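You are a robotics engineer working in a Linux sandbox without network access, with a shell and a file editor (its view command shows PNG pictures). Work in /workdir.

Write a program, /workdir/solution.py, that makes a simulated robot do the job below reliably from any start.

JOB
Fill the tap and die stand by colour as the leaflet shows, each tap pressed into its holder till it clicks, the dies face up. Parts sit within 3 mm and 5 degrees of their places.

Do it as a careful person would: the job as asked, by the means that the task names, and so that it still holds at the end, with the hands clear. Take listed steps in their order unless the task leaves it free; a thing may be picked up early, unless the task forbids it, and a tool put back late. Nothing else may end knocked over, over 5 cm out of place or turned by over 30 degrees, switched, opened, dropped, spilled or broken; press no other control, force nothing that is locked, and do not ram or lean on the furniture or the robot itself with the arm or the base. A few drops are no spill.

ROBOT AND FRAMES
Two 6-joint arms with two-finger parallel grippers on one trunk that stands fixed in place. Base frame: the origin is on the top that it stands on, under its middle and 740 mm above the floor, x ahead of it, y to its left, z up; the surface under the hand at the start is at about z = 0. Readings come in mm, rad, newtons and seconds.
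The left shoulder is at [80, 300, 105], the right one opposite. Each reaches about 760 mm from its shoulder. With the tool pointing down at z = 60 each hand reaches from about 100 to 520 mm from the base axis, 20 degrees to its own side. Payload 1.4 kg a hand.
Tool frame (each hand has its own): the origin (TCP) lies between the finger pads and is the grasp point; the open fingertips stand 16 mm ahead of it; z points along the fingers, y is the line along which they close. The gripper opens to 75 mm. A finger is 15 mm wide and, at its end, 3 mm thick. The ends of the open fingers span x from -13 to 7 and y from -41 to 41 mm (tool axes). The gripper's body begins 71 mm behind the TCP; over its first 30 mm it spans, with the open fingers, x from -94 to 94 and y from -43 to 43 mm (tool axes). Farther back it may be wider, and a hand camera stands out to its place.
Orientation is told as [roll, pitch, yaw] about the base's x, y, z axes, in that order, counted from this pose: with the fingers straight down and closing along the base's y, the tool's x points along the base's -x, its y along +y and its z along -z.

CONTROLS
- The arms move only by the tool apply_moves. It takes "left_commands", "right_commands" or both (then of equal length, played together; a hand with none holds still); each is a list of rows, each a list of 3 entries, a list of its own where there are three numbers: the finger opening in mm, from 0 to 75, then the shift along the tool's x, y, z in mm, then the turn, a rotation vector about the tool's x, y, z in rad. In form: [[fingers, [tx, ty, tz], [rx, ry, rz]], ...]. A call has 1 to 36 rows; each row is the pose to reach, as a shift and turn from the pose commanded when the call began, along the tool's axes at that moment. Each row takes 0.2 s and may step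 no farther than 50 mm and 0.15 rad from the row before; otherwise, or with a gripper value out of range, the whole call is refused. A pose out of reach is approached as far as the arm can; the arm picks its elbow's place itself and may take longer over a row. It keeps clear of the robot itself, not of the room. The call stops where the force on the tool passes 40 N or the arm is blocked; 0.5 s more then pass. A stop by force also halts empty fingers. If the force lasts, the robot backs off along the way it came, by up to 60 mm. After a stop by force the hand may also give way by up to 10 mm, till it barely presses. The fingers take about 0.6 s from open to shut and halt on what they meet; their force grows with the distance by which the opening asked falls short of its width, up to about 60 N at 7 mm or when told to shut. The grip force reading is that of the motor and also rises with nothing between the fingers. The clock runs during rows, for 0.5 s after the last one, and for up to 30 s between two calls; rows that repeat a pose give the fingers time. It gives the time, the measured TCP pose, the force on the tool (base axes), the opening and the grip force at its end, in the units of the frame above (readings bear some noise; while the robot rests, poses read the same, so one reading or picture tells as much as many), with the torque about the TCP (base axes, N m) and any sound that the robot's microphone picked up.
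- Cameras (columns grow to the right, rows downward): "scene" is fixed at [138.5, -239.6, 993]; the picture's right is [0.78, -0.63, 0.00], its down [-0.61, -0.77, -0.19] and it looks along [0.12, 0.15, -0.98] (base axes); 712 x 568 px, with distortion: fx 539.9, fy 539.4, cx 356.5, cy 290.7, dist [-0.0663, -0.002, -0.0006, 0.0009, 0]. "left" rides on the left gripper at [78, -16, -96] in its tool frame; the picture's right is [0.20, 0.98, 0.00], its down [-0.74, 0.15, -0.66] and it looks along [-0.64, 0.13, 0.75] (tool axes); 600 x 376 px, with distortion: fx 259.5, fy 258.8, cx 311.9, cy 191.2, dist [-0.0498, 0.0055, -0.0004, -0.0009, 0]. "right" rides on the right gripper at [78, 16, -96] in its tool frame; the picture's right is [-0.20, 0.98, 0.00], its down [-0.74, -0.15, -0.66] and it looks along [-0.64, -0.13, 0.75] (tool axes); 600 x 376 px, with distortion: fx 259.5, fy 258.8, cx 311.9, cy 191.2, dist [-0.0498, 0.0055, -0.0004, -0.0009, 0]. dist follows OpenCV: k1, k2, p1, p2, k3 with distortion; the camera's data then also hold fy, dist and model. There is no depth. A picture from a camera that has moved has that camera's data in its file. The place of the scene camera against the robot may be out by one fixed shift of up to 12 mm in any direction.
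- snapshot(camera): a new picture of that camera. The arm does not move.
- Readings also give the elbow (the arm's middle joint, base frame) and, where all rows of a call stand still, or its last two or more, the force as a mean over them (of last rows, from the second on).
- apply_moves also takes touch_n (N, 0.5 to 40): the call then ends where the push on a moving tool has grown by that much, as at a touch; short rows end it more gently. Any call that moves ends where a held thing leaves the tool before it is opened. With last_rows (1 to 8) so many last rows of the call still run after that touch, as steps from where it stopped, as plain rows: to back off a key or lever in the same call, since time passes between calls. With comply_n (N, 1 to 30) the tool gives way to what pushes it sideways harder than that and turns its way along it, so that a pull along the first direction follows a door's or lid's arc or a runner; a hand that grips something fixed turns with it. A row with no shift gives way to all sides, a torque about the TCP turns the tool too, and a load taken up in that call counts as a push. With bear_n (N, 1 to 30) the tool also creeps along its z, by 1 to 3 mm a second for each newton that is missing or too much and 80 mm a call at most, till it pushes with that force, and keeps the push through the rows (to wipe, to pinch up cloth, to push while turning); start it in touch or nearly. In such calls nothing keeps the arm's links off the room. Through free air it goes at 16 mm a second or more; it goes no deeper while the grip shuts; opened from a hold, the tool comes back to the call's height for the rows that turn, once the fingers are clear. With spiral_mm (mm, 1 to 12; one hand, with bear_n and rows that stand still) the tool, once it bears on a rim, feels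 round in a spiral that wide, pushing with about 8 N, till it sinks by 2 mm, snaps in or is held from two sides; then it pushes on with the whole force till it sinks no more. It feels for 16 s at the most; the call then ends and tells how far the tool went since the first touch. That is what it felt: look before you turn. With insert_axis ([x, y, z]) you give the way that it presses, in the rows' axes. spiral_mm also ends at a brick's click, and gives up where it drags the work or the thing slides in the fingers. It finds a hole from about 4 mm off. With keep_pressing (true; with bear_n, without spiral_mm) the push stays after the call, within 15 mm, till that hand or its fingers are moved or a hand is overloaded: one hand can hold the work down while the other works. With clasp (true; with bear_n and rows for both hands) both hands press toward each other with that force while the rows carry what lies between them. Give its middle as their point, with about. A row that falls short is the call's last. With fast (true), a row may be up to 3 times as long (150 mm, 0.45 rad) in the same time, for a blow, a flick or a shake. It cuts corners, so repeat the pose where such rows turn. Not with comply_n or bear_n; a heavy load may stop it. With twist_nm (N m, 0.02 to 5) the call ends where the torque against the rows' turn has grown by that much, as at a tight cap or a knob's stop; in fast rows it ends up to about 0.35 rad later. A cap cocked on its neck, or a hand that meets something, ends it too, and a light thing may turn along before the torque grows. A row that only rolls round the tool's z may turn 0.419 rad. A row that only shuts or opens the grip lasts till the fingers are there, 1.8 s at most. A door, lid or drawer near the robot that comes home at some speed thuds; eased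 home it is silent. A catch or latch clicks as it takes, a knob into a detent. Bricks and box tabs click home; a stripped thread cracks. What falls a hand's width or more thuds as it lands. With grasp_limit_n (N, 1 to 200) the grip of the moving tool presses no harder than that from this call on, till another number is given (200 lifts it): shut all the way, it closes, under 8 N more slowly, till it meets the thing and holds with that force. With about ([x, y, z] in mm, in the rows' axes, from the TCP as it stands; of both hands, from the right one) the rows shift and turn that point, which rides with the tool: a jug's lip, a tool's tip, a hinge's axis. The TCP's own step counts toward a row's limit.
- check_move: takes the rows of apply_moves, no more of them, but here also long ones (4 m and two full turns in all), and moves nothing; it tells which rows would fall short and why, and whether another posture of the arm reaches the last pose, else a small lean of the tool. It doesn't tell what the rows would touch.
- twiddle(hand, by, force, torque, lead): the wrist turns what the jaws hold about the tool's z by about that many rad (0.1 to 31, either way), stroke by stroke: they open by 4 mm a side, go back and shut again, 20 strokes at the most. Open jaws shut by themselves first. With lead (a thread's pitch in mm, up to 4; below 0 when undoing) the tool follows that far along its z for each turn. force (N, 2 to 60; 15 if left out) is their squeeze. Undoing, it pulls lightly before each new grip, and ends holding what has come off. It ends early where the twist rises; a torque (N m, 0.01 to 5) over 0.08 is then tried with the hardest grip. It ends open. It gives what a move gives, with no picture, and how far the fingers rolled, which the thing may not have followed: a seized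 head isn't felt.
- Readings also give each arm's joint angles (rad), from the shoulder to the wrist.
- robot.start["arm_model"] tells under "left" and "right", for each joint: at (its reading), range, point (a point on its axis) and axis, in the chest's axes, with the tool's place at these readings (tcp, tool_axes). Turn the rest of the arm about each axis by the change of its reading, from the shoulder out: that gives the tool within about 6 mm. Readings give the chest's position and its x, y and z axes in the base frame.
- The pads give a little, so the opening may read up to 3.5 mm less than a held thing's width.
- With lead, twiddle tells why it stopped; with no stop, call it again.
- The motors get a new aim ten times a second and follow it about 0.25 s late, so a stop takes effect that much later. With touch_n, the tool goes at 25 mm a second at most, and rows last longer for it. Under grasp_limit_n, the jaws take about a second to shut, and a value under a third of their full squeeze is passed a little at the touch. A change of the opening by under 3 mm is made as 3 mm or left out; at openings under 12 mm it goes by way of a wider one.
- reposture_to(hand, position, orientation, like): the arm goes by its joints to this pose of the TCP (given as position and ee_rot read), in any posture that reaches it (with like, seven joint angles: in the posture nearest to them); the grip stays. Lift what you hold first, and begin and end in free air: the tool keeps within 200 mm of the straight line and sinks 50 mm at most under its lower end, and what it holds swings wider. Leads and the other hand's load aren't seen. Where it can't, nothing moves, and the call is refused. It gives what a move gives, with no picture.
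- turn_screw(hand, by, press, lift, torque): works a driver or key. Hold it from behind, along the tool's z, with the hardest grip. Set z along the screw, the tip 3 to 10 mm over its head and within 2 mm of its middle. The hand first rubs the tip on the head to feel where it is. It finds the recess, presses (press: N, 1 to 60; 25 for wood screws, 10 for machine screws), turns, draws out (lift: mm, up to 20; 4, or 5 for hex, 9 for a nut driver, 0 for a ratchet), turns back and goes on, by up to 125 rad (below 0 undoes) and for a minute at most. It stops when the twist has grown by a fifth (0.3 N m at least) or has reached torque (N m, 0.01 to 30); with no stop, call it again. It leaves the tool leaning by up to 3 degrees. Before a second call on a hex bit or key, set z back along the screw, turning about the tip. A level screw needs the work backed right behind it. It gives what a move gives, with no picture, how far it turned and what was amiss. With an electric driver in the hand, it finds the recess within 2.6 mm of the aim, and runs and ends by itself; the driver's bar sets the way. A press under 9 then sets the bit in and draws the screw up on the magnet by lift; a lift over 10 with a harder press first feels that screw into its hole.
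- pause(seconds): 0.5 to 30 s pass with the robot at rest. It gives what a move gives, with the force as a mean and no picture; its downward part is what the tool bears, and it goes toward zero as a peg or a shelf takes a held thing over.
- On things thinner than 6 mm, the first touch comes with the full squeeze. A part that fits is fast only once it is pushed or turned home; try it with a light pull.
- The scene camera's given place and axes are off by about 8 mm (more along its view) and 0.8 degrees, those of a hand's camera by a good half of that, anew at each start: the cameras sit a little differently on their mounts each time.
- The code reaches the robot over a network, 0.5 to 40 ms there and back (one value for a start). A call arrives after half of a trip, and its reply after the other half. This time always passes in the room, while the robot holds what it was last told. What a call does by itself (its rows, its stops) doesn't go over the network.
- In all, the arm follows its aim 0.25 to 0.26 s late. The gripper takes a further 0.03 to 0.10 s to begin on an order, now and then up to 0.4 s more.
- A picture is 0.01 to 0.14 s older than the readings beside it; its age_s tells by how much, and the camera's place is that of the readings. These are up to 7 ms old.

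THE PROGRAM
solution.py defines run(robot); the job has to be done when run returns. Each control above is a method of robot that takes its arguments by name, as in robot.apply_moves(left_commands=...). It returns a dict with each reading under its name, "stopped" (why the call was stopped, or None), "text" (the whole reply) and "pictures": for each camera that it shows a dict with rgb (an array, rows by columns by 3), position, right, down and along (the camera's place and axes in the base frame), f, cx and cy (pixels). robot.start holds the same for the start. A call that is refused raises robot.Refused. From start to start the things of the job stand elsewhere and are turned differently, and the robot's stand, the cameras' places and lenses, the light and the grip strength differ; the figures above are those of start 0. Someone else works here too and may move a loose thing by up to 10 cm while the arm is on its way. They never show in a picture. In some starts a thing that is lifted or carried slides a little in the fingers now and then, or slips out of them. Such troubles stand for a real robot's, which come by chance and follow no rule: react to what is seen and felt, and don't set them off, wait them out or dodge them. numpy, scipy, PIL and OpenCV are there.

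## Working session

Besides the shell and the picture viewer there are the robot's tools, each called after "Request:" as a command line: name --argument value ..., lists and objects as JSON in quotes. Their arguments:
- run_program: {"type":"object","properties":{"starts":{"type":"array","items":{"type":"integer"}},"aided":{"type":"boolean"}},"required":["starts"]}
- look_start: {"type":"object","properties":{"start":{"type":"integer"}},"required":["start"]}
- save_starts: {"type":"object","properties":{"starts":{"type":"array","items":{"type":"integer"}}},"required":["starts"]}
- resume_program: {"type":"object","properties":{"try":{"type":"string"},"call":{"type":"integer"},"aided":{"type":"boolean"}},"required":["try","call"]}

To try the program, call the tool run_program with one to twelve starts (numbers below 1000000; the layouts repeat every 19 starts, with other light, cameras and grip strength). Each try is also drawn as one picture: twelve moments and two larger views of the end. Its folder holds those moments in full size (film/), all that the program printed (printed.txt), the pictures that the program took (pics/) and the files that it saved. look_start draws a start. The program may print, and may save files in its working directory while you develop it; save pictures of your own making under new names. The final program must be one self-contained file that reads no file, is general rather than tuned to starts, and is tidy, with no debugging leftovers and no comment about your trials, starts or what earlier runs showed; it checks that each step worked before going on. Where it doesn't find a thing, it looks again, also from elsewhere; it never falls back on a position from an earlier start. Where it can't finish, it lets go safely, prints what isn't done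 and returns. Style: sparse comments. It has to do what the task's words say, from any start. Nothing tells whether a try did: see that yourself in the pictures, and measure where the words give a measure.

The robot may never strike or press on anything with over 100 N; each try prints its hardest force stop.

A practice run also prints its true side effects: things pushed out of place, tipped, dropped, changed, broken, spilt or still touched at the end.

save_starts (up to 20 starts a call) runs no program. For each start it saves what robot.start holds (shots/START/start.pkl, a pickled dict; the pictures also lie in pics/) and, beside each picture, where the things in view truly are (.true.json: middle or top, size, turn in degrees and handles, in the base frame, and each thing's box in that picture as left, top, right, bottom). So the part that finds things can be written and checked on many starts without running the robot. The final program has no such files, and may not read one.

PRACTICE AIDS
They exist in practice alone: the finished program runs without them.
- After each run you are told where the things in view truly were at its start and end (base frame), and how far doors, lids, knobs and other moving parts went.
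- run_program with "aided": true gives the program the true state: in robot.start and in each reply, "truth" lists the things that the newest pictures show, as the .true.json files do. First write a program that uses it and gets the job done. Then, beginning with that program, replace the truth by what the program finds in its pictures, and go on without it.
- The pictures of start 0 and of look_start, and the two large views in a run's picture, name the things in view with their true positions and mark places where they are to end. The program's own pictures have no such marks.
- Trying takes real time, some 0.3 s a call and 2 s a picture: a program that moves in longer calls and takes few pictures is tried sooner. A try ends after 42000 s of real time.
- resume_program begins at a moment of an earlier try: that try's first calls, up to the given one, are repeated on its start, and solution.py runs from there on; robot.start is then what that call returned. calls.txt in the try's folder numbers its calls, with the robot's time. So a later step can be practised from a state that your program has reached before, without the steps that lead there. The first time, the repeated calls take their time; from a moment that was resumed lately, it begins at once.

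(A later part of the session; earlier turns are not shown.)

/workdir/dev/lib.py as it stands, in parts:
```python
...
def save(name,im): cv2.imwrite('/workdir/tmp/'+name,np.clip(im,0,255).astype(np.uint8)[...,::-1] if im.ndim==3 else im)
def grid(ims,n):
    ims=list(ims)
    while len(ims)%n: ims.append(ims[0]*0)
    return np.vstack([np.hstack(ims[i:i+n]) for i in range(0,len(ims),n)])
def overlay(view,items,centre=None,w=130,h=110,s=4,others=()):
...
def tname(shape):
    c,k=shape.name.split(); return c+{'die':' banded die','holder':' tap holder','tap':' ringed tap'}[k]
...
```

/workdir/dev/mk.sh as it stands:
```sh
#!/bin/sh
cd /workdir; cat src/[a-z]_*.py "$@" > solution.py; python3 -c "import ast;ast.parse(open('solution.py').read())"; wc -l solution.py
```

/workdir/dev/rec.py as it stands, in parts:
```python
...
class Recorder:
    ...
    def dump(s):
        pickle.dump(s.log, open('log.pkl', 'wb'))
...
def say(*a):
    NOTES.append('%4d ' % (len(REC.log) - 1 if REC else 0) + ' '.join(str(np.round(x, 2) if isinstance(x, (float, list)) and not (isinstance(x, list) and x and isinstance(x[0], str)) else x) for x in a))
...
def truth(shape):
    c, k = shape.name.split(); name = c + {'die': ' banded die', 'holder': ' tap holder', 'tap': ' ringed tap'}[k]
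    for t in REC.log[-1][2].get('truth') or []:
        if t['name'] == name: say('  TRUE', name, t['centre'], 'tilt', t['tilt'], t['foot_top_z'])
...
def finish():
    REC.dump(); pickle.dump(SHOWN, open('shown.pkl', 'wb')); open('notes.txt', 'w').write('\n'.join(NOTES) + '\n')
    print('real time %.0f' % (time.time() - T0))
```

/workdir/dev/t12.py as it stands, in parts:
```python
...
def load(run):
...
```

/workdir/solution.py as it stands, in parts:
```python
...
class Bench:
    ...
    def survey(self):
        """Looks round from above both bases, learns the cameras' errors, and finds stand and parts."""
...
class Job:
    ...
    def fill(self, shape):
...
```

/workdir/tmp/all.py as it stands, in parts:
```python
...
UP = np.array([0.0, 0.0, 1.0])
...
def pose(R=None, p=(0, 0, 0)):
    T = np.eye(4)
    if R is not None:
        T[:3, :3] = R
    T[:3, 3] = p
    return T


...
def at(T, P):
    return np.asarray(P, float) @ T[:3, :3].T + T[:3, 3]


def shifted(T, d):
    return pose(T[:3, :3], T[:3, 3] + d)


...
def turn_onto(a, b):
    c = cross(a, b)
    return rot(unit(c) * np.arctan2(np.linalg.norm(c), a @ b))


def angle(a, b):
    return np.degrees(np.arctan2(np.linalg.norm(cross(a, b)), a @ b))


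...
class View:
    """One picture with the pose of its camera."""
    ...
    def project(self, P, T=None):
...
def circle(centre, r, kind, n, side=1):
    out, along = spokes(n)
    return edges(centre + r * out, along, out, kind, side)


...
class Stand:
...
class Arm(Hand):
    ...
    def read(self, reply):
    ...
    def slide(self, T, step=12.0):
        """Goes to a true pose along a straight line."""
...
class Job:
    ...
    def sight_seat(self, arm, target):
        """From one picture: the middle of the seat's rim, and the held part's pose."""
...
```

View /workdir/tmp/a.png

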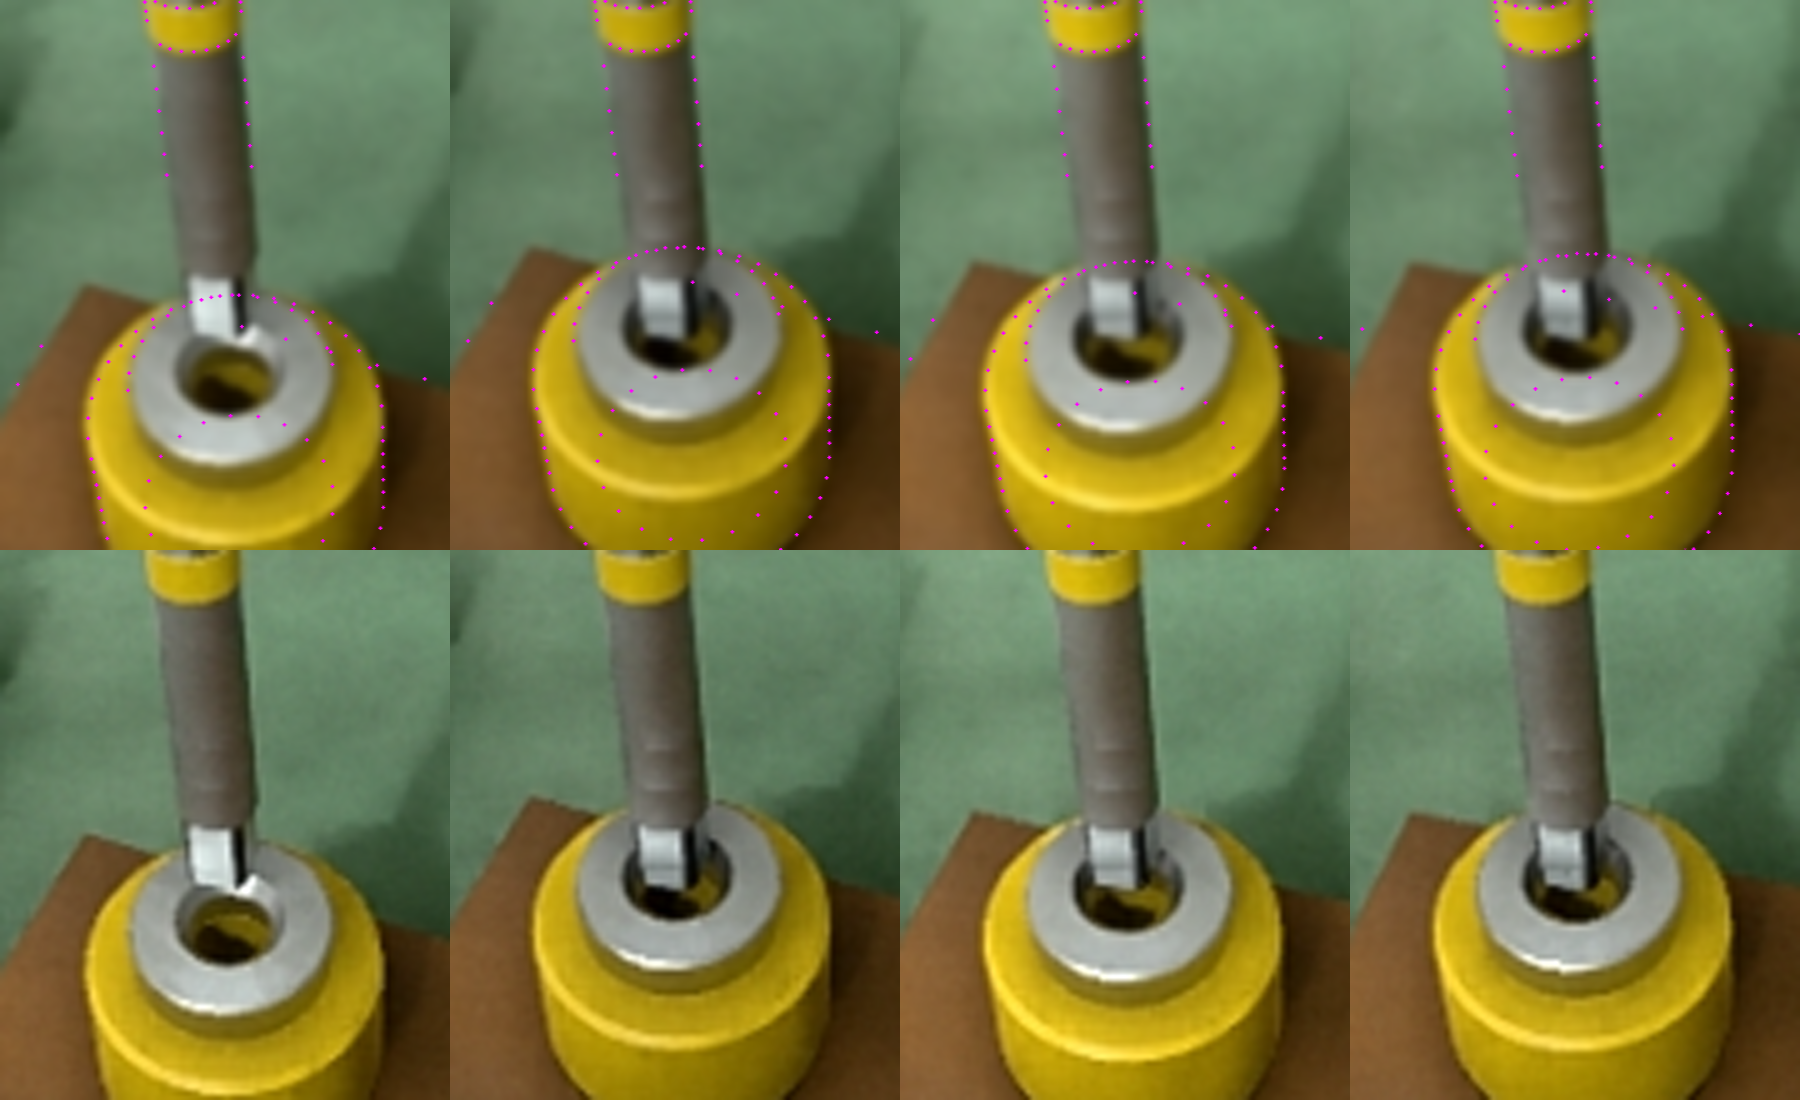

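```bash
cd /workdir && cat > dev/t22.py <<'EOF'
exec(open('/workdir/dev/lib.py').read())
run=sys.argv[1]; lo,hi=map(int,sys.argv[2:4])
log=pickle.load(open(f'/workdir/runs/{run}/log.pkl','rb')); shown=pickle.load(open(f'/workdir/runs/{run}/shown.pkl','rb'))
S={s.name:s for s in [k(c) for k in (Die,Holder,Tap) for c in range(4)]+[Stand()]}
ims=[]
for n,tag,T,items in shown:
    if lo<=n<=hi:
        pic=list(log[n][2]['pictures'].values())[0]
        v=View(pic); v.T=T
        tr={t['name']:t for t in log[n][2]['truth']}
        tap,Tt=S[items[0][0]],items[0][1]
        t=tr[tname(tap)]
        if tag!='seat':
            print(n,tag,'est centre',at(Tt,UP*tap.height/2),'true',t['centre'],'cam',T[:3,3]); continue
        hol,Th=S[items[2][0]],items[2][1]
        h=tr[tname(hol)]
        est=at(Tt,UP*tap.height/2)-at(Th,UP*23); tru=np.array(t['centre'])-h['centre']
        print(n,'est',est,'true',tru,'err',tru-est,'holder err',h['centre']-at(Th,UP*23),'axis',Tt[:3,2],t['tilt'])
        if len(ims)<5:
            im=overlay(v,[],at(Tt,UP*25),w=70,h=130,s=6)[::-1,::-1].copy()
            c=v.project(at(Tt,UP*25)); x=int(np.clip(c[0]-35,0,v.size[0]-70)); y=int(np.clip(c[1]-65,0,v.size[1]-130))
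            for TT,col in ((Tt,(255,0,255)),(shifted(Tt,tru-est),(0,255,255))):
                for z,r in ((0,3.5),(8,4.9),(49.3,5.05),(54.9,5.05)):
                    for p in v.project(at(TT,circle(UP*z,r,0,16)[:,:3])):
                        cv2.circle(im,tuple((((p-[x,y]+.5)*6-.5)*16).astype(int).tolist()),20,col,-1,cv2.LINE_AA,4)
            ims.append(im[::-1,::-1])
save('a.png',grid(ims,len(ims)))
EOF
python3 dev/t22.py 010_start95 510 612
```

```text
512 spot est centre [392.04  51.46  49.89] true [393.0, 54.0, 49.0] cam [281.5   -6.49 186.32]
514 spot est centre [391.25  49.48  50.88] true [393.0, 54.0, 49.0] cam [288.21  -1.04 157.51]
520 spot est centre [389.79  51.05  51.34] true [393.0, 54.0, 49.0] cam [291.73   1.21 143.89]
522 gripped est centre [390.29  50.72  51.24] true [393.0, 54.0, 49.0] cam [290.49   1.28 142.98]
525 est [-1.42  1.46 80.38] true [ 1.  4. 80.] err [ 2.42  2.54 -0.38] holder err [ 0.86  2.13 -0.5 ] axis [0.   0.01 1.  ] 1
527 est [ 0.97 -1.4  69.43] true [ 3.  1. 69.] err [ 2.03  2.4  -0.43] holder err [ 2.3   1.69 -0.41] axis [0.   0.01 1.  ] 1
535 est [-0.27 -0.25 69.67] true [ 2.  2. 69.] err [ 2.27  2.25 -0.67] holder err [ 1.26  1.6  -0.42] axis [ 0.01 -0.    1.  ] 0
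542 est [ 2.17  0.84 71.54] true [ 4.  3. 71.] err [ 1.83  2.16 -0.54] holder err [ 2.3   2.12 -0.28] axis [ 0. -0.  1.] 1
548 est [ 0.27 -0.   65.64] true [ 2.  2. 66.] err [1.73 2.   0.36] holder err [ 2.33  1.16 -0.13] axis [0.02 0.   1.  ] 1
550 est [-0.62 -0.65 68.7 ] true [ 2.  2. 69.] err [2.62 2.65 0.3 ] holder err [ 1.58  1.53 -0.22] axis [0.03 0.01 1.  ] 1
552 est [-0.23 -1.72 71.51] true [ 3.  1. 71.] err [ 3.23  2.72 -0.51] holder err [ 1.55  0.66 -0.44] axis [ 0. -0.  1.] 1
561 est [ 0.81  0.53 71.45] true [ 2.  2. 71.] err [ 1.19  1.47 -0.45] holder err [ 2.33  1.76 -0.39] axis [ 0.01 -0.01  1.  ] 0
570 est [ 1.13  0.23 70.4 ] true [ 3.  2. 70.] err [ 1.87  1.77 -0.4 ] holder err [ 1.91  1.88 -0.36] axis [ 0.01 -0.01  1.  ] 0
574 est [ 1.6   0.64 66.36] true [ 3.  2. 67.] err [1.4  1.36 0.64] holder err [ 2.87  1.76 -0.2 ] axis [ 0.02 -0.    1.  ] 0
576 est [ 1.68  0.68 70.8 ] true [ 4.  3. 71.] err [2.32 2.32 0.2 ] holder err [ 1.98  1.13 -0.34] axis [0.02 0.   1.  ] 1
578 est [ 2.54 -0.32 70.44] true [ 5.  2. 70.] err [ 2.46  2.32 -0.44] holder err [ 2.55  0.44 -0.46] axis [ 0. -0.  1.] 1
587 est [ 0.38  0.51 72.77] true [ 2.  2. 72.] err [ 1.62  1.49 -0.77] holder err [ 2.7   0.86 -0.4 ] axis [ 0.01 -0.02  1.  ] 1
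591 est [ 0.71  0.12 69.1 ] true [ 3.  2. 69.] err [ 2.29  1.88 -0.1 ] holder err [ 2.35  1.24 -0.46] axis [ 0.01 -0.01  1.  ] 0
595 est [ 1.31  0.33 65.99] true [ 3.  2. 66.] err [1.69 1.67 0.01] holder err [ 2.57  2.04 -0.22] axis [ 0.02 -0.01  1.  ] 0
597 est [ 1.76  0.7  72.9 ] true [ 4.  2. 73.] err [2.24 1.3  0.1 ] holder err [ 1.99  1.68 -0.34] axis [ 0.02 -0.01  1.  ] 0
599 est [ 3.05 -2.3  69.99] true [ 5.  0. 70.] err [1.95 2.3  0.01] holder err [ 2.33  1.36 -0.34] axis [-0. -0.  1.] 1
605 est [ 0.24  0.78 68.96] true [ 2.  2. 69.] err [1.76 1.22 0.04] holder err [ 1.79  2.3  -0.43] axis [ 0.01 -0.02  1.  ] 1
607 est [ 0.57 -0.39 72.32] true [ 2.  2. 72.] err [ 1.43  2.39 -0.32] holder err [ 1.18  2.42 -0.53] axis [ 0.   -0.02  1.  ] 1
611 est [ 0.9  -0.24 65.9 ] true [ 2.  1. 66.] err [1.1  1.24 0.1 ] holder err [ 2.08  2.78 -0.22] axis [ 0.02 -0.01  1.  ] 0
```

View /workdir/tmp/a.png

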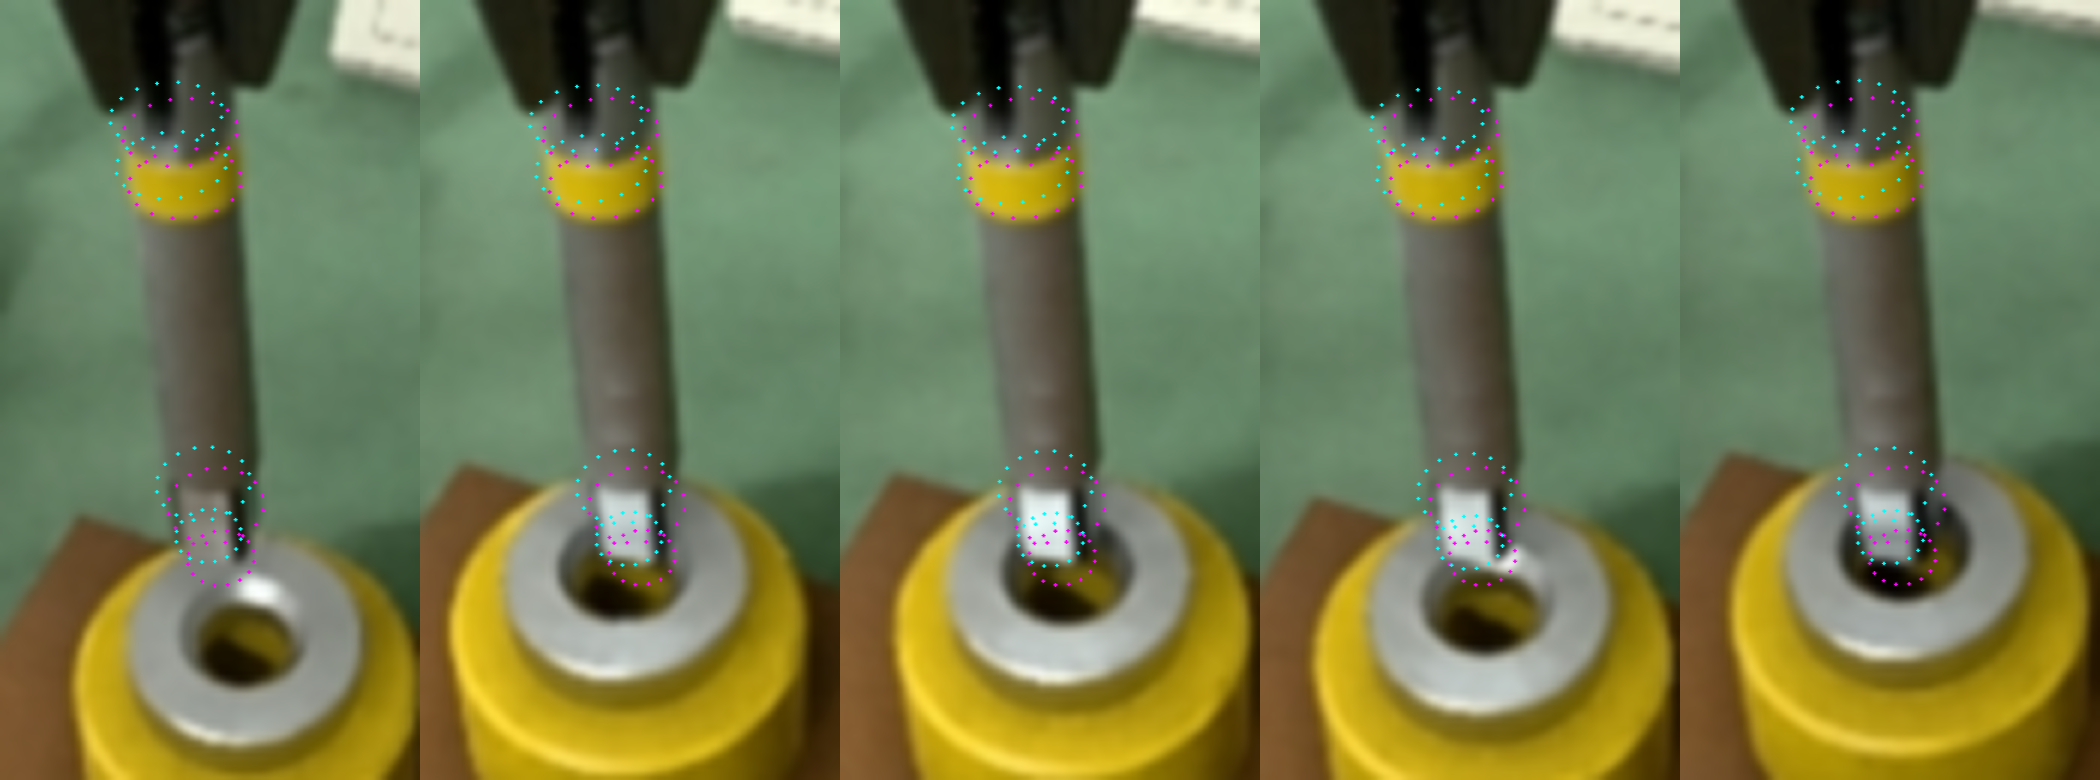

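```bash
cd /workdir && awk '$1>=41 && $1<=480' runs/010_start95/notes.txt | grep -v -E "in hand|stand " | cut -c1-130 | sed -n 1,175p
```

```text
  41 yellow die left (yaw -35 tilt 34) 6.6 [345.7 -51.4  22. ]
  45   spot 1.0 70 [ 0.6 -0.7 -0. ]
  47   spot 0.99 69 [-0.1  0.8  0.3]
  50   at grasp True [0.6 0.9 0.1]
  51   spot 0.95 66 [-0.5 -0.2  0.1]
  52   gap 28.8 59.9
  58   miss [ 0.5 -2.6  0. ] -4.07 tilt 0.4
  65   miss [-0.1  0.4  0. ] 1.96 tilt 0.9
  66   lower -1 [-0.  -0.7  1.3] lag [-0.6 12.7 -2.2 -4.2  1.  -0.3] [-0.7  0.1 -1. ]
  67   lower -4 [-0.5 -0.8 -1.5] lag [-2.  10.6 -1.6 -3.8 -1.  -0.3] [-0.2  2.6  0.2]
  68   lower -7 [-0.7 -0.9 -1.7] lag [-0.4 20.  -2.1 -3.9  1.5  0.5] [-0.3  2.4  1.5]
  73   miss [-0.6 -0.7  0. ] 2.34 tilt 1.3
  82   miss [-0.5  1.6  0. ] 4.19 tilt 1.1
  91   miss [ 0.6 -0.5  0. ] 4.76 tilt 1.6
 100   lower -1 [-0.9 -0.4 -1.5] lag [-0.7 -3.4 -2.8 -4.2  1.7  0.3] [ 0.7  0.1 -0.5]
 101   lower -4 [-1.3 -0.5 -1.9] lag [-1.2 13.  -2.7 -3.9  0.6  0.2] [0.  0.3 1. ]
 102   lower -7 [-0.8 -0.1 -2.8] lag [ 0.9 17.  -1.4 -4.2 -0.2  0.1] [-1.4  2.7  3.1]
 107   spot 0.96 67 [2.5 1.6 1. ]
 107   TRUE yellow banded die [347. -50.  27.] tilt 0 [22. 33.]
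 107 red die left (yaw -89 tilt 20) 4.4 [ 345.3 -116.1   22. ]
 110   spot 0.97 65 [ 0.3 -1.2  1. ]
 112   spot 0.88 60 [ 0.5 -0.5  0.4]
 114   at grasp True [-0.8 -0.9 -0.9]
 115   spot 0.89 61 [0.5 0.2 0.2]
 116   gap 36.8 60.0
 122   miss [1.2 0.2 0. ] -4.84 tilt 0.2
 131   miss [-1.1 -2.1  0. ] -3.3 tilt 1.0
 140   miss [0.4 0.1 0. ] -3.17 tilt 0.4
 146   lower -1 [ 0.3 -0.6  4.4] lag [-0.7 17.8 -3.6 -4.4 -0.9 -0.2] [-1.5  2.5 -0.6]
 147   lower -4 [-0.3 -0.3 -1.7] lag [-1.1  7.4 -2.2 -3.7 -1.4  0. ] [-3.5  4.4  0.5]
 148   lower -7 [-0.2 -0.4 -2. ] lag [-0.  17.1 -3.7 -2.6 -0.1 -0. ] [-2.2  3.8 -0.5]
 153   spot 0.98 65 [2.1 0.2 1.2]
 153   TRUE red banded die [ 347. -115.   29.] tilt 0 [22. 36.]
 153 green die left (yaw -22 tilt 27) 4.4 [ 345.  -182.9   22. ]
 156   spot 0.98 65 [ 0.9  0.5 -0.6]
 158   spot 0.96 64 [-0.2 -0.1 -0.6]
 159   at grasp True [-1.3  0.2  0.7]
 160   spot 0.88 60 [-0.1 -1.4  0.5]
 161   gap 44.0 59.9
 167   miss [-1.5 -0.4  0. ] -8.11 tilt 1.1
 176   miss [1.1 1.4 0. ] 0.54 tilt 1.0
 181   miss [-0.6 -0.6  0. ] 2.0 tilt 0.2
 185   lower -1 [0.1 0.2 0.9] lag [  0.5   8.1  -9.4 -13.1  -0.7   0.4] [ 0.2 -0.5 -0.4]
 186   lower -4 [-0.1  0.   0.6] lag [ -0.6  11.2  -5.9 -14.1  -0.5   0.3] [-2.7  3.3 -1.4]
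 187   lower -7 [-0.   0.3  0.6] lag [  0.5  17.2  -9.1 -12.8  -0.7   0.4] [ 0.5 -1.  -0.5]
 192   miss [-1.8  0.5  0. ] -1.02 tilt 0.4
 201   miss [1.8 2.  0. ] 1.01 tilt 1.4
 210   miss [-0.3 -1.7  0. ] 4.07 tilt 0.6
 212   lower -1 [1.1 0.8 0.6] lag [  1.1   8.  -10.6 -11.9  -2.    1.6] [ 0.9 -2.   0.1]
 213   lower -4 [0.8 0.8 0.3] lag [ -0.9  11.6  -7.6 -13.5  -2.1  -0.1] [ 0.2  0.1 -0.4]
 214   lower -7 [ 0.5  2.3 -2.5] lag [  0.8  15.  -13.7 -12.8  -0.6   0.4] [-0.5  0.9  0.1]
 219   spot 1.0 66 [0.8 0.1 0.5]
 219   TRUE green banded die [ 347. -182.   31.] tilt 0 [22. 40.]
 219 blue die left (yaw -38 tilt 27) 41.0 [ 210. -105.    0.]
 222   spot 0.92 62 [ 2.8 -0.3  1.8]
 224   spot 0.82 56 [ 0.  -0.1  0.2]
 225   at grasp True [-0.3  0.3 -0.5]
 226   spot 0.77 52 [-0.7 -0.   0.3]
 227   gap 54.4 59.9
 236   spot 0.97 64 [ 0.1 -1.7  3.2]
 236   TRUE blue banded die [ 210. -106.   11.] tilt 0 [ 0. 22.]
 236 blue die left (yaw -69 tilt 45) 36.0 [ 344.4 -255.1   22. ]
 239   spot 0.81 55 [-0.9  1.3  2.8]
 241   spot 0.81 55 [-0.9 -0.3 -0.5]
 243   at grasp True [ 0.2 -1.1 -0.3]
 244   spot 0.78 53 [0.2 0.4 0.4]
 245   gap 54.4 60.1
 250   miss [-0.8 -6.7  0. ] -22.37 tilt 1.8
 259   miss [-0.3  1.2  0. ] -11.17 tilt 2.9
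 268   miss [0.1 0.7 0. ] -5.95 tilt 3.0
 277   lower -1 [ 0.3 -1.9  9.2] lag [ -0.4  -3.6  -8.1 -45.5 -19.5  -1.8] [-0.5  0.3 -4.5]
 278   lower -4 [-0.3 -2.2  3.5] lag [ -1.1   1.8 -30.5 -26.1 -18.7  -0.3] [ 1.  -1.2 -2.2]
 279   lower -7 [ 0.3 -2.9  2.9] lag [  0.2   6.  -22.4 -28.8 -19.3   0.2] [-0.7  1.9 -2.6]
 283   miss [-1.1 -0.2  0. ] -6.38 tilt 0.5
 292   miss [-0.4  2.   0. ] 0.02 tilt 1.4
 301   miss [-2.5  4.   0. ] -21.44 tilt 3.2
 310   lower -1 [ 2.7 -6.  16.6] lag [ -0.    6.1  10.  -39.8 -18.5  -1.3] [-1.1  1.7 -1.8]
 311   lower -4 [ 2.9 -6.2 17.4] lag [  0.    3.8 -15.4 -39.1 -18.2   0.3] [ 0.2  1.2 -2.1]
 312   lower -7 [ 3.  -6.2 17.5] lag [  0.    2.6 -14.9 -40.  -18.1   0.1] [ 0.   0.9 -2. ]
 316   miss [-4.3 -2.7  0. ] 0.01 tilt 0.6
 325   miss [-0.6  3.   0. ] -11.93 tilt 1.3
 330   miss [ 0.2 -0.4  0. ] 1.32 tilt 2.5
 331   lower -1 [ 1.3 -2.8  0.9] lag [ -0.5   3.9 -39.4  -6.  -16.8  -0.4] [ 3.9 -3.3  0.6]
 332   lower -4 [ 1.  -3.2  0.7] lag [ -0.6  -0.6 -14.5 -39.2 -17.1   0.3] [ 2.5 -3.6 -1.8]
 333   lower -7 [ 0.9 -3.3  0.8] lag [ -0.4   5.1 -17.7 -37.8 -18.4  -0.3] [ 2. -3.  0.]
 338   miss [-0.5  0.8  0. ] -11.37 tilt 1.3
 347   miss [-0.9  0.7  0. ] -3.23 tilt 1.3
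 355   miss [-0.1  0.4  0. ] -1.6 tilt 1.2
 356   lower -1 [ 0.1 -1.1  4.5] lag [ -0.7  -0.2 -13.5 -39.8 -17.3  -2.2] [ 0.7 -1.6 -2.6]
 357   lower -4 [-0.9  0.7  0.5] lag [  0.4   3.7 -27.8 -37.2 -16.6  -0.5] [ 1.2 -2.  -3.6]
 358   lower -7 [-0.4  1.2 -2.4] lag [  0.5   5.3 -29.4 -27.4 -18.9   0.1] [ 3.  -4.5 -1.2]
 363   spot 0.74 49 [-0.5  1.   0.5]
 363   TRUE blue banded die [ 346. -254.   33.] tilt 0 [22. 44.]
 363 yellow holder right (yaw -3 tilt 10) 7.4 [135. -90.   0.]
 367   spot 0.84 68 [0.3 1.5 0.3]
 369   spot 0.87 65 [0.9 0.3 0.1]
 370   at grasp True [ 0.2 -0.1 -0.4]
 371   spot 0.9 66 [ 0.3 -0.4  0. ]
 372   gap 37.2 60.3
 381   spot 0.88 70 [-1.2 -4.9  3.9]
 381   TRUE yellow tap holder [134. -95.  23.] tilt 0 [ 0. 46.]
 381 yellow holder right (yaw 70 tilt 10) 1.5 [405.9 -51.7   6. ]
 384   spot 0.88 69 [-0.9 -0.8  3.5]
 386   spot 0.91 68 [-0.8  0.7 -0.1]
 387   at grasp True [0.9 0.8 0.1]
 388   spot 0.86 63 [-0.  -0.1  0.6]
 389   gap 37.6 59.7
 395   miss [ 0.2 -0.1  0. ] -1.32 tilt 0.4
 396   lower -1 [ 0.4 -0.4  1.3] lag [ 1.5 10.5 -5.   1.2 -0.1  0.5] [-1.7 -1.4 -2.6]
 397   lower -4 [ 0.5 -0.7  0.2] lag [ 0.6 18.2 -5.5  2.3  0.5 -0.7] [ 0.5  0.  -1.4]
 398   lower -7 [ 0.9 -1.1 -5.6] lag [ 0.1  8.6 -2.8  4.1 -2.2 -0.1] [-2.1 -1.4 -2.1]
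 400   sink 12 [  0.    0.3 -13.2] lag [  2.7 -37.4  24.1 -24.7 -14.4  15.8] [ 2.4  1.4 -1.5] False
 401   sink 17 [  0.6   0.  -18.4] lag [ -2.7 -35.7  23.  -23.2 -14.4 -13.1] [2.7 1.6 2.7] False
 402   sink 22 [  0.9  -0.1 -18.7] lag [ -4.2 -24.8  25.8 -28.  -14.1  18.9] [2.6 2.6 4.7] False
 407   spot 0.58 45 [-2.7  0.4  4.3]
 407   TRUE yellow tap holder [407. -50.  29.] tilt 0 [ 6. 52.]
 407 red holder right (yaw 13 tilt 20) 2.5 [ 404.9 -116.9    6. ]
 410   spot 0.75 56 [ 0.6 -0.3 -0.7]
 412   spot 0.76 56 [-0.3  0.  -0.6]
 415   at grasp True [-0.2  0.   0. ]
 416   spot 0.73 55 [0.4 0.6 0.8]
 417   gap 36.8 60.1
 423   miss [2.4 2.5 0. ] 0.6 tilt 1.1
 425   miss [-1.1 -1.   0. ] 0.37 tilt 0.2
 434   miss [-0.1 -1.5  0. ] -0.05 tilt 0.5
 437   lower -1 [-0.2  0.4 -2.2] lag [-0.2 10.5 -5.5 -5.  -0.2 -0.6] [-1.2  0.3 -2. ]
 438   lower -4 [-0.1  0.3 -4.2] lag [ 0.2 12.  -5.8 -4.5 -0.6  0.2] [-2.2 -0.8 -1.9]
 439   lower -7 [-0.  -0.2 -6.4] lag [ 1.4 13.2 -4.9 -5.4  0.3 -0.2] [-1.5 -0.3 -2.2]
 441   sink 12 [ -0.1   0.7 -16.3] lag [  3.  -31.1   8.2 -15.   12.4  12.9] [ 3.4  1.8 -2.1] False
 442   sink 17 [ -0.    0.7 -16.3] lag [ -2.6 -29.4  18.8 -28.5   1.3 -14.1] [ 2.8  1.5 -2. ] False
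 443   sink 22 [ -0.2   0.7 -18.9] lag [ -5.5  14.6  20.  -31.4  12.6  13.2] [0.  0.  5.1] False
 448   spot 0.77 58 [-1.1 -1.5  2.1]
 448   TRUE red tap holder [ 407. -115.   29.] tilt 0 [ 6. 52.]
 448 green holder right (yaw 97 tilt 0) 3.8 [ 404.5 -183.8    6. ]
 451   spot 0.76 59 [0.5 0.4 0.6]
 453   spot 0.63 50 [0.1 1.4 0.1]
 454   at grasp True [ 0.2  0.1 -0.4]
 455   spot 0.59 45 [-0.2  0.3  0.3]
 456   gap 36.8 60.2
 462   miss [ 3.8 -1.3  0. ] -0.81 tilt 0.7
 464   miss [-0.4  0.1  0. ] -0.16 tilt 1.0
 465   lower -1 [-0.6 -0.3 -1.6] lag [ 0.5  8.9 -2.6  1.2 -2.9  0.1] [-2.6 -0.6 -2.7]
 466   lower -4 [-0.6 -0.3 -1.6] lag [-0.  17.6 -4.1  5.6 -4.  -0.2] [-2.9  0.1 -1.5]
 467   lower -7 [-1.1  0.1 -5.6] lag [-0.1 13.1 -3.5  7.3 -1.7 -0.3] [-2.7 -0.8 -2.2]
 469   sink 12 [  0.9   0.7 -12.7] lag [ -8.1 -27.9  15.9 -10.9 -20.8 -18.3] [ 2.2  1.3 -1.6] False
 470   sink 17 [  0.7   0.5 -17.4] lag [ -6.   -7.3  14.1  -9.5 -17.6 -14. ] [ 2.   0.6 -1.8] False
 471   sink 22 [  0.3   0.3 -19.2] lag [ -2.7  12.5  19.4 -16.9 -11.9 -12.9] [ 0.7 -0.3  3.7] False
 472   sink 27 [  0.3   0.8 -19.5] lag [  3.6  19.6  26.1 -26.2   9.2  15.1] [ 3.9 -0.1  8.7] False
 477   spot 0.68 52 [-0.5 -0.7  1.3]
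 477   TRUE green tap holder [ 407. -182.   29.] tilt 0 [ 6. 52.]
 477 blue holder right (yaw -3 tilt 20) 2.0 [ 403.8 -255.7    6. ]
 480   spot 0.7 53 [ 0.2 -0.2 -0.8]
```

```bash
cd /workdir && cat >> dev/rec.py <<'EOF'
class _P(pickle.Pickler):
    def persistent_id(s, o):
        if isinstance(o, type) and globals().get(o.__name__) is o and o.__module__ == Job.__module__: return o.__name__
        if type(o).__name__ == 'Recorder': return 'REC'
class _U(pickle.Unpickler):
    def persistent_load(s, n): return globals()[n]
def save_state(job, folder='.'):
    job.bench.views = None; field, job.bench.ground.field = job.bench.ground.field, None
    _P(open('%s/state_%d.pkl' % (folder, len(REC.log) - 1), 'wb')).dump(job)
    job.bench.ground.field = field
def load_state(path):
    return _U(open(path, 'rb')).load()
EOF
cat > dev/t23.py <<'EOF'
import sys,pickle,glob
run_='010_start95'
src=open(f'/workdir/runs/{run_}/solution.py').read()
exec(compile(src,'sol','exec'))
rec=open('/workdir/dev/rec.py').read(); exec(rec[rec.index('class _P'):])
class Replay:
    class Refused(Exception): pass
    def __init__(s,run):
        s.log=pickle.load(open(f'/workdir/runs/{run}/log.pkl','rb')); s.start=s.log[0][2]; s.i=0
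    def __getattr__(s,name):
        def call(**kw):
            s.i+=1; assert s.log[s.i][0]==name,(s.i,name,s.log[s.i][0]); return s.log[s.i][2]
        return call
REC=Recorder(Replay(run_))
job=Job(REC); job.bench.survey()
for s in job.bench.shapes:
    save_state(job,f'/workdir/runs/{run_}'); print(s.name,len(REC.log)-1,time.time()-T0,flush=True)
    if s.name=='yellow tap': break
    job.fill(s)
EOF
export OMP_NUM_THREADS=1 OPENBLAS_NUM_THREADS=1; time python3 dev/t23.py; ls -la runs/010_start95
```

```text
yellow die 41 21.39463233947754
red die 107 25.599425792694092
green die 153 29.776368856430054
blue die 219 35.1760048866272
yellow holder 363 50.18587136268616
red holder 407 58.66280555725098
green holder 448 62.21561145782471
blue holder 477 65.603280544281
yellow tap 509 68.7005226612091
total 127628
drwxr-xr-x  4 agent agent      4096 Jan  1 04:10 .
drwxr-xr-x 16 agent agent      4096 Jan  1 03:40 ..
-rw-r--r--  1 agent agent     14032 Jan  1  1970 calls.txt
drwxr-xr-x  2 agent agent      4096 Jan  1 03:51 film
-rw-r--r--  1 agent agent   1522886 Jan  1  1970 film.png
-rw-r--r--  1 agent agent 116598371 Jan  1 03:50 log.pkl
-rw-r--r--  1 agent agent     22792 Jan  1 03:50 notes.txt
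drwxr-xr-x  2 agent agent     12288 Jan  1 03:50 pics
-rw-r--r--  1 agent agent        14 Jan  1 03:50 printed.txt
-rw-r--r--  1 agent agent     63973 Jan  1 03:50 shown.pkl
-rw-r--r--  1 agent agent     72041 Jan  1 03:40 solution.py
-rw-r--r--  1 agent agent   1332870 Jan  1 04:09 state_107.pkl
-rw-r--r--  1 agent agent   1353195 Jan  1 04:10 state_153.pkl
-rw-r--r--  1 agent agent   1378713 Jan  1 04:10 state_219.pkl
-rw-r--r--  1 agent agent   1392073 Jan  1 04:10 state_363.pkl
-rw-r--r--  1 agent agent   1393705 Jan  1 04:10 state_407.pkl
-rw-r--r--  1 agent agent   1303611 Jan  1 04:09 state_41.pkl
-rw-r--r--  1 agent agent   1394584 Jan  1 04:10 state_448.pkl
-rw-r--r--  1 agent agent   1394986 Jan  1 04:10 state_477.pkl
-rw-r--r--  1 agent agent   1395308 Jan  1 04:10 state_509.pkl
real	1m9.002s
user	1m7.529s
sys	0m1.695s
```

```bash
cd /workdir && cat > dev/e7.py <<'EOF'


class Exp(Job):
    def insert(self, arm, target):
        shape = self.held[0]
        rng = np.random.default_rng(shape.colour)
        for k in range(5):
            rim, held = self.sight_seat(arm, target)
            foot, R = held[:3, 3], arm.T[:3, :3]
            R = turn_onto(R @ held[:3, 2], UP) @ R
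            arm.slide(pose(R, rim + UP * 4 + (k < 3) * (rng.uniform(-4, 4, 3) + UP * 6) - R @ foot))
        rim, held = self.sight_seat(arm, target)
        self.held = shape, held
        def note(tag):
            r = arm.reply; t = r['text']
            say(tag, 't', r['clock'], at(arm.T, foot) - rim, 'tilt', round(angle((arm.T @ held)[:3, 2], UP), 1), r[arm.side + '_force'], r['stopped'],
                [l for l in t.split('\n') if not l.startswith(('left', 'right', 'chest', 'clock'))], [k for k in r if not k.startswith(('left', 'right', 'chest'))])
        note('before')
        axis = (arm.T[:3, :3].T @ -UP).tolist()
        still = {arm.side + '_commands': [[0, [0, 0, 0], [0, 0, 0]]] * 3}
        arm.read(arm.robot.apply_moves(**still, bear_n=[8, 15, 28, 28][shape.colour], spiral_mm=5, insert_axis=axis)); note('spiral')
        self.sight_seat(arm, target); truth(shape)
        arm.read(arm.robot.apply_moves(**still)); note('still')
        if not arm.clicked:
            arm.read(arm.robot.apply_moves(**{arm.side + '_commands': [[0, [0, 0, 0], [0, 0, 0]]] * 20}, bear_n=28, spiral_mm=2, insert_axis=axis)); note('press')
            self.sight_seat(arm, target); truth(shape)
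            arm.read(arm.robot.apply_moves(**still)); note('still')
        arm.clicked = False
        arm.aim = arm.q.copy()


def run(robot):
    global REC
    REC = Recorder(robot)
    try:
        job = load_state('/workdir/runs/010_start95/state_509.pkl'); job.__class__ = Exp
        for s in job.bench.shapes[8:]:
            s.k[1:3] -= 1.9
            job.fill(s)
    except Exception: say(traceback.format_exc())
    finish()
EOF
dev/mk.sh dev/rec.py dev/e7.py
```

```text
1606 solution.py
```

Request:
resume_program --try "010_start95" --call 509 --aided true

```text
start 95: the program ran to its end; ended at 848 s after 153 calls; force stops 0; side effects: none; picture: runs/011_start95/film.png
truly, at the start (base frame, mm): yellow tap holder middle [290.0, -361.0, 23.0], turned 132.0 degrees; yellow banded die middle [612.0, 63.0, 6.0], turned -15.0 degrees; red tap holder middle [514.0, -192.0, 23.0], turned -66.0 degrees; red banded die middle [226.0, 153.0, 7.0], turned -102.0 degrees; green tap holder middle [177.0, -210.0, 23.0], turned 175.0 degrees; green banded die middle [418.0, 154.0, 9.0], turned 21.0 degrees; blue tap holder middle [508.0, -326.0, 23.0], turned -82.0 degrees; blue banded die middle [186.0, 59.0, 11.0], turned -77.0 degrees; yellow ringed tap middle [393.0, 54.0, 49.0], turned -82.0 degrees; red ringed tap middle [264.0, 36.0, 54.0], turned -82.0 degrees; green ringed tap middle [457.0, 63.0, 61.0], turned -82.0 degrees; blue ringed tap middle [329.0, 45.0, 64.0], turned -82.0 degrees; knurled nut middle [357.0, 388.0, 86.0], turned -90.0 degrees; scrap tray middle [357.0, 261.0, 15.0], turned -90.0 degrees; chaser middle [333.0, 409.0, 45.0], turned -135.0 degrees; pipe guide middle [357.0, 433.0, 77.0], turned -90.0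 degrees
truly, at the end (base frame, mm): yellow tap holder middle [407.0, -50.0, 29.0], turned 173.0 degrees; yellow banded die middle [347.0, -50.0, 27.0], turned -9.0 degrees; red tap holder middle [407.0, -115.0, 29.0], turned -41.0 degrees; red banded die middle [347.0, -115.0, 29.0], turned -68.0 degrees; green tap holder middle [407.0, -182.0, 29.0], turned 47.0 degrees; green banded die middle [347.0, -182.0, 31.0], turned -15.0 degrees; blue tap holder middle [407.0, -254.0, 29.0], turned -72.0 degrees; blue banded die middle [346.0, -254.0, 33.0], turned -137.0 degrees; yellow ringed tap middle [345.0, -90.0, 31.0], turned -68.0 degrees; red ringed tap middle [407.0, -115.0, 78.0], turned -100.0 degrees; green ringed tap middle [407.0, -182.0, 85.0], turned -102.0 degrees; blue ringed tap middle [239.0, -370.0, 10.0], turned 128.0 degrees; knurled nut middle [357.0, 388.0, 86.0], turned -90.0 degrees; chaser middle [333.0, 409.0, 45.0], turned -135.0 degrees; pipe guide middle [357.0, 433.0, 77.0], turned -90.0 degrees; die head cover middle [357.0, 433.0, 71.0], turned -90.0 degrees
real time 877
```

```bash
cd /workdir && grep -v -E "in hand|stand |holder 0|spot" runs/011_start95/notes.txt | cut -c1-420
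```

```text
   0 yellow tap right (yaw 34 tilt 20) 2.0 [405.1 -51.7  22. ]
   7   at grasp True [-0.2  0.3  0. ]
   9   gap 8.8 59.8
  23 before t 587.1 [ 1.1 -0.5  2.1] tilt 0.2 [-3.5 -2.6 -2.5] None [] ['stopped', 'text', 'clock', 'truth', 'pictures']
  24 spiral t 605.2 [ 3.3  4.8 -0.2] tilt 4.2 [-3.6 -3.9  9. ] None ['the right tool went since the first touch: [-1.6, 1.3, -0.4]'] ['stopped', 'text', 'clock', 'the right tool went since the first touch', 'truth', 'pictures']
  25   TRUE yellow ringed tap [409. -47.  96.] tilt 3 [ 52. 140.]
  26 still t 606.6 [ 3.4  4.9 -0.1] tilt 4.2 [-3.4 -5.3  8.4] None [] ['stopped', 'text', 'clock', 'truth', 'pictures']
  27 press t 623.4 [3.5 4.9 0. ] tilt 4.2 [ 0.7 -1.5 10.6] None ['the right tool went since the first touch: [0.3, -0.2, 0.0]'] ['stopped', 'text', 'clock', 'the right tool went since the first touch', 'truth', 'pictures']
  28   TRUE yellow ringed tap [410. -47.  96.] tilt 3 [ 52. 140.]
  29 still t 624.9 [3.5 5.  0.3] tilt 4.3 [ 0.8 -2.1  9.4] None [] ['stopped', 'text', 'clock', 'truth', 'pictures']
  33   TRUE yellow ringed tap [345. -90.  31.] tilt 90 [24. 38.]
  33 red tap right (yaw 34 tilt 20) 1.4 [ 404.4 -116.3   22. ]
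  47   at grasp False [-1.8 -4.3  0.1]
  49   gap 12.4 59.6
  63 before t 657.8 [ 0.3 -0.1  2.4] tilt 0.3 [4.  1.1 1.2] None [] ['stopped', 'text', 'clock', 'truth', 'pictures']
  64 spiral t 677.5 [  4.7   4.6 -25.4] tilt 5.4 [-2.3 -4.3  4.8] None ['the right tool went since the first touch: [-1.5, 1.7, -0.4]'] ['stopped', 'text', 'clock', 'the right tool went since the first touch', 'truth', 'pictures']
  65   TRUE red ringed tap [ 406. -114.   78.] tilt 2 [ 29. 128.]
  66 still t 678.9 [  4.5   4.5 -25.4] tilt 5.3 [-2.  -3.6  5.7] None [] ['stopped', 'text', 'clock', 'truth', 'pictures']
  67 press t 695.7 [  5.6   4.6 -25.5] tilt 5.9 [ 1.5 -1.8 10.1] None ['the right tool went since the first touch: [0.3, -0.1, -0.2]'] ['stopped', 'text', 'clock', 'the right tool went since the first touch', 'truth', 'pictures']
  68   TRUE red ringed tap [ 406. -114.   78.] tilt 2 [ 29. 127.]
  69 still t 697.1 [  5.7   4.6 -25.5] tilt 5.9 [ 1.4 -0.6 10.3] None [] ['stopped', 'text', 'clock', 'truth', 'pictures']
  73   TRUE red ringed tap [ 407. -115.   78.] tilt 0 [ 29. 127.]
  73 green tap right (yaw 42 tilt 34) 2.3 [ 404.1 -182.9   22. ]
  87   at grasp False [-3.2 -2.7 -2.3]
  89   gap 16.4 59.9
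 103 before t 731.3 [ 0.4 -1.2  3.7] tilt 0.2 [ 0.2  0.  -2.1] None [] ['stopped', 'text', 'clock', 'truth', 'pictures']
 104 spiral t 751.6 [ 12.1   6.7 -24.5] tilt 10.2 [-2.5 -3.6  8.3] None ['the right tool went since the first touch: [-3.4, 1.4, -0.3]'] ['stopped', 'text', 'clock', 'the right tool went since the first touch', 'truth', 'pictures']
 105   TRUE green ringed tap [ 404. -181.   86.] tilt 3 [ 29. 142.]
 106 still t 753.0 [ 12.1   6.7 -24.5] tilt 10.2 [-1.8 -2.7  8.1] None [] ['stopped', 'text', 'clock', 'truth', 'pictures']
 107 press t 769.8 [ 13.2   7.2 -24.5] tilt 10.6 [ 1.2 -2.7  9.1] None ['the right tool went since the first touch: [0.6, 0.8, -0.2]'] ['stopped', 'text', 'clock', 'the right tool went since the first touch', 'truth', 'pictures']
 108   TRUE green ringed tap [ 405. -181.   85.] tilt 3 [ 29. 142.]
 109 still t 771.2 [ 13.2   7.  -24.5] tilt 10.6 [-0.4 -0.4  9.3] None [] ['stopped', 'text', 'clock', 'truth', 'pictures']
 113   TRUE green ringed tap [ 407. -182.   85.] tilt 0 [ 29. 141.]
 113 blue tap right (yaw 52 tilt 20) 1.1 [ 403.8 -254.8   22. ]
 127   at grasp False [-4.8 -3.4 -2.8]
 129   gap 20.4 59.5
 143 before t 806.4 [-0.1  1.7  2.5] tilt 0.3 [-2.   1.2 -3.4] None [] ['stopped', 'text', 'clock', 'truth', 'pictures']
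 144 spiral t 824.7 [13.   5.5 -0.4] tilt 4.7 [-3.8 -2.3  6. ] None ['the right tool went since the first touch: [-2.0, 3.0, 0.0]'] ['stopped', 'text', 'clock', 'the right tool went since the first touch', 'truth', 'pictures']
 145   TRUE blue ringed tap [ 413. -250.  111.] tilt 3 [ 52. 171.]
 146 still t 826.1 [12.8  5.6 -0.4] tilt 4.7 [-3.3 -1.4  6.1] None [] ['stopped', 'text', 'clock', 'truth', 'pictures']
 147 press t 842.8 [13.4  5.5 -0.5] tilt 4.7 [-1.4 -1.7 10. ] None ['the right tool went since the first touch: [0.4, -0.1, 0.0]'] ['stopped', 'text', 'clock', 'the right tool went since the first touch', 'truth', 'pictures']
 148   TRUE blue ringed tap [ 413. -250.  111.] tilt 3 [ 52. 171.]
 149 still t 844.3 [13.4  5.6 -0.5] tilt 4.7 [-1.2 -1.  10.5] None [] ['stopped', 'text', 'clock', 'truth', 'pictures']
 153   TRUE blue ringed tap [ 239. -370.   10.] tilt 88 [-7. 28.]
```

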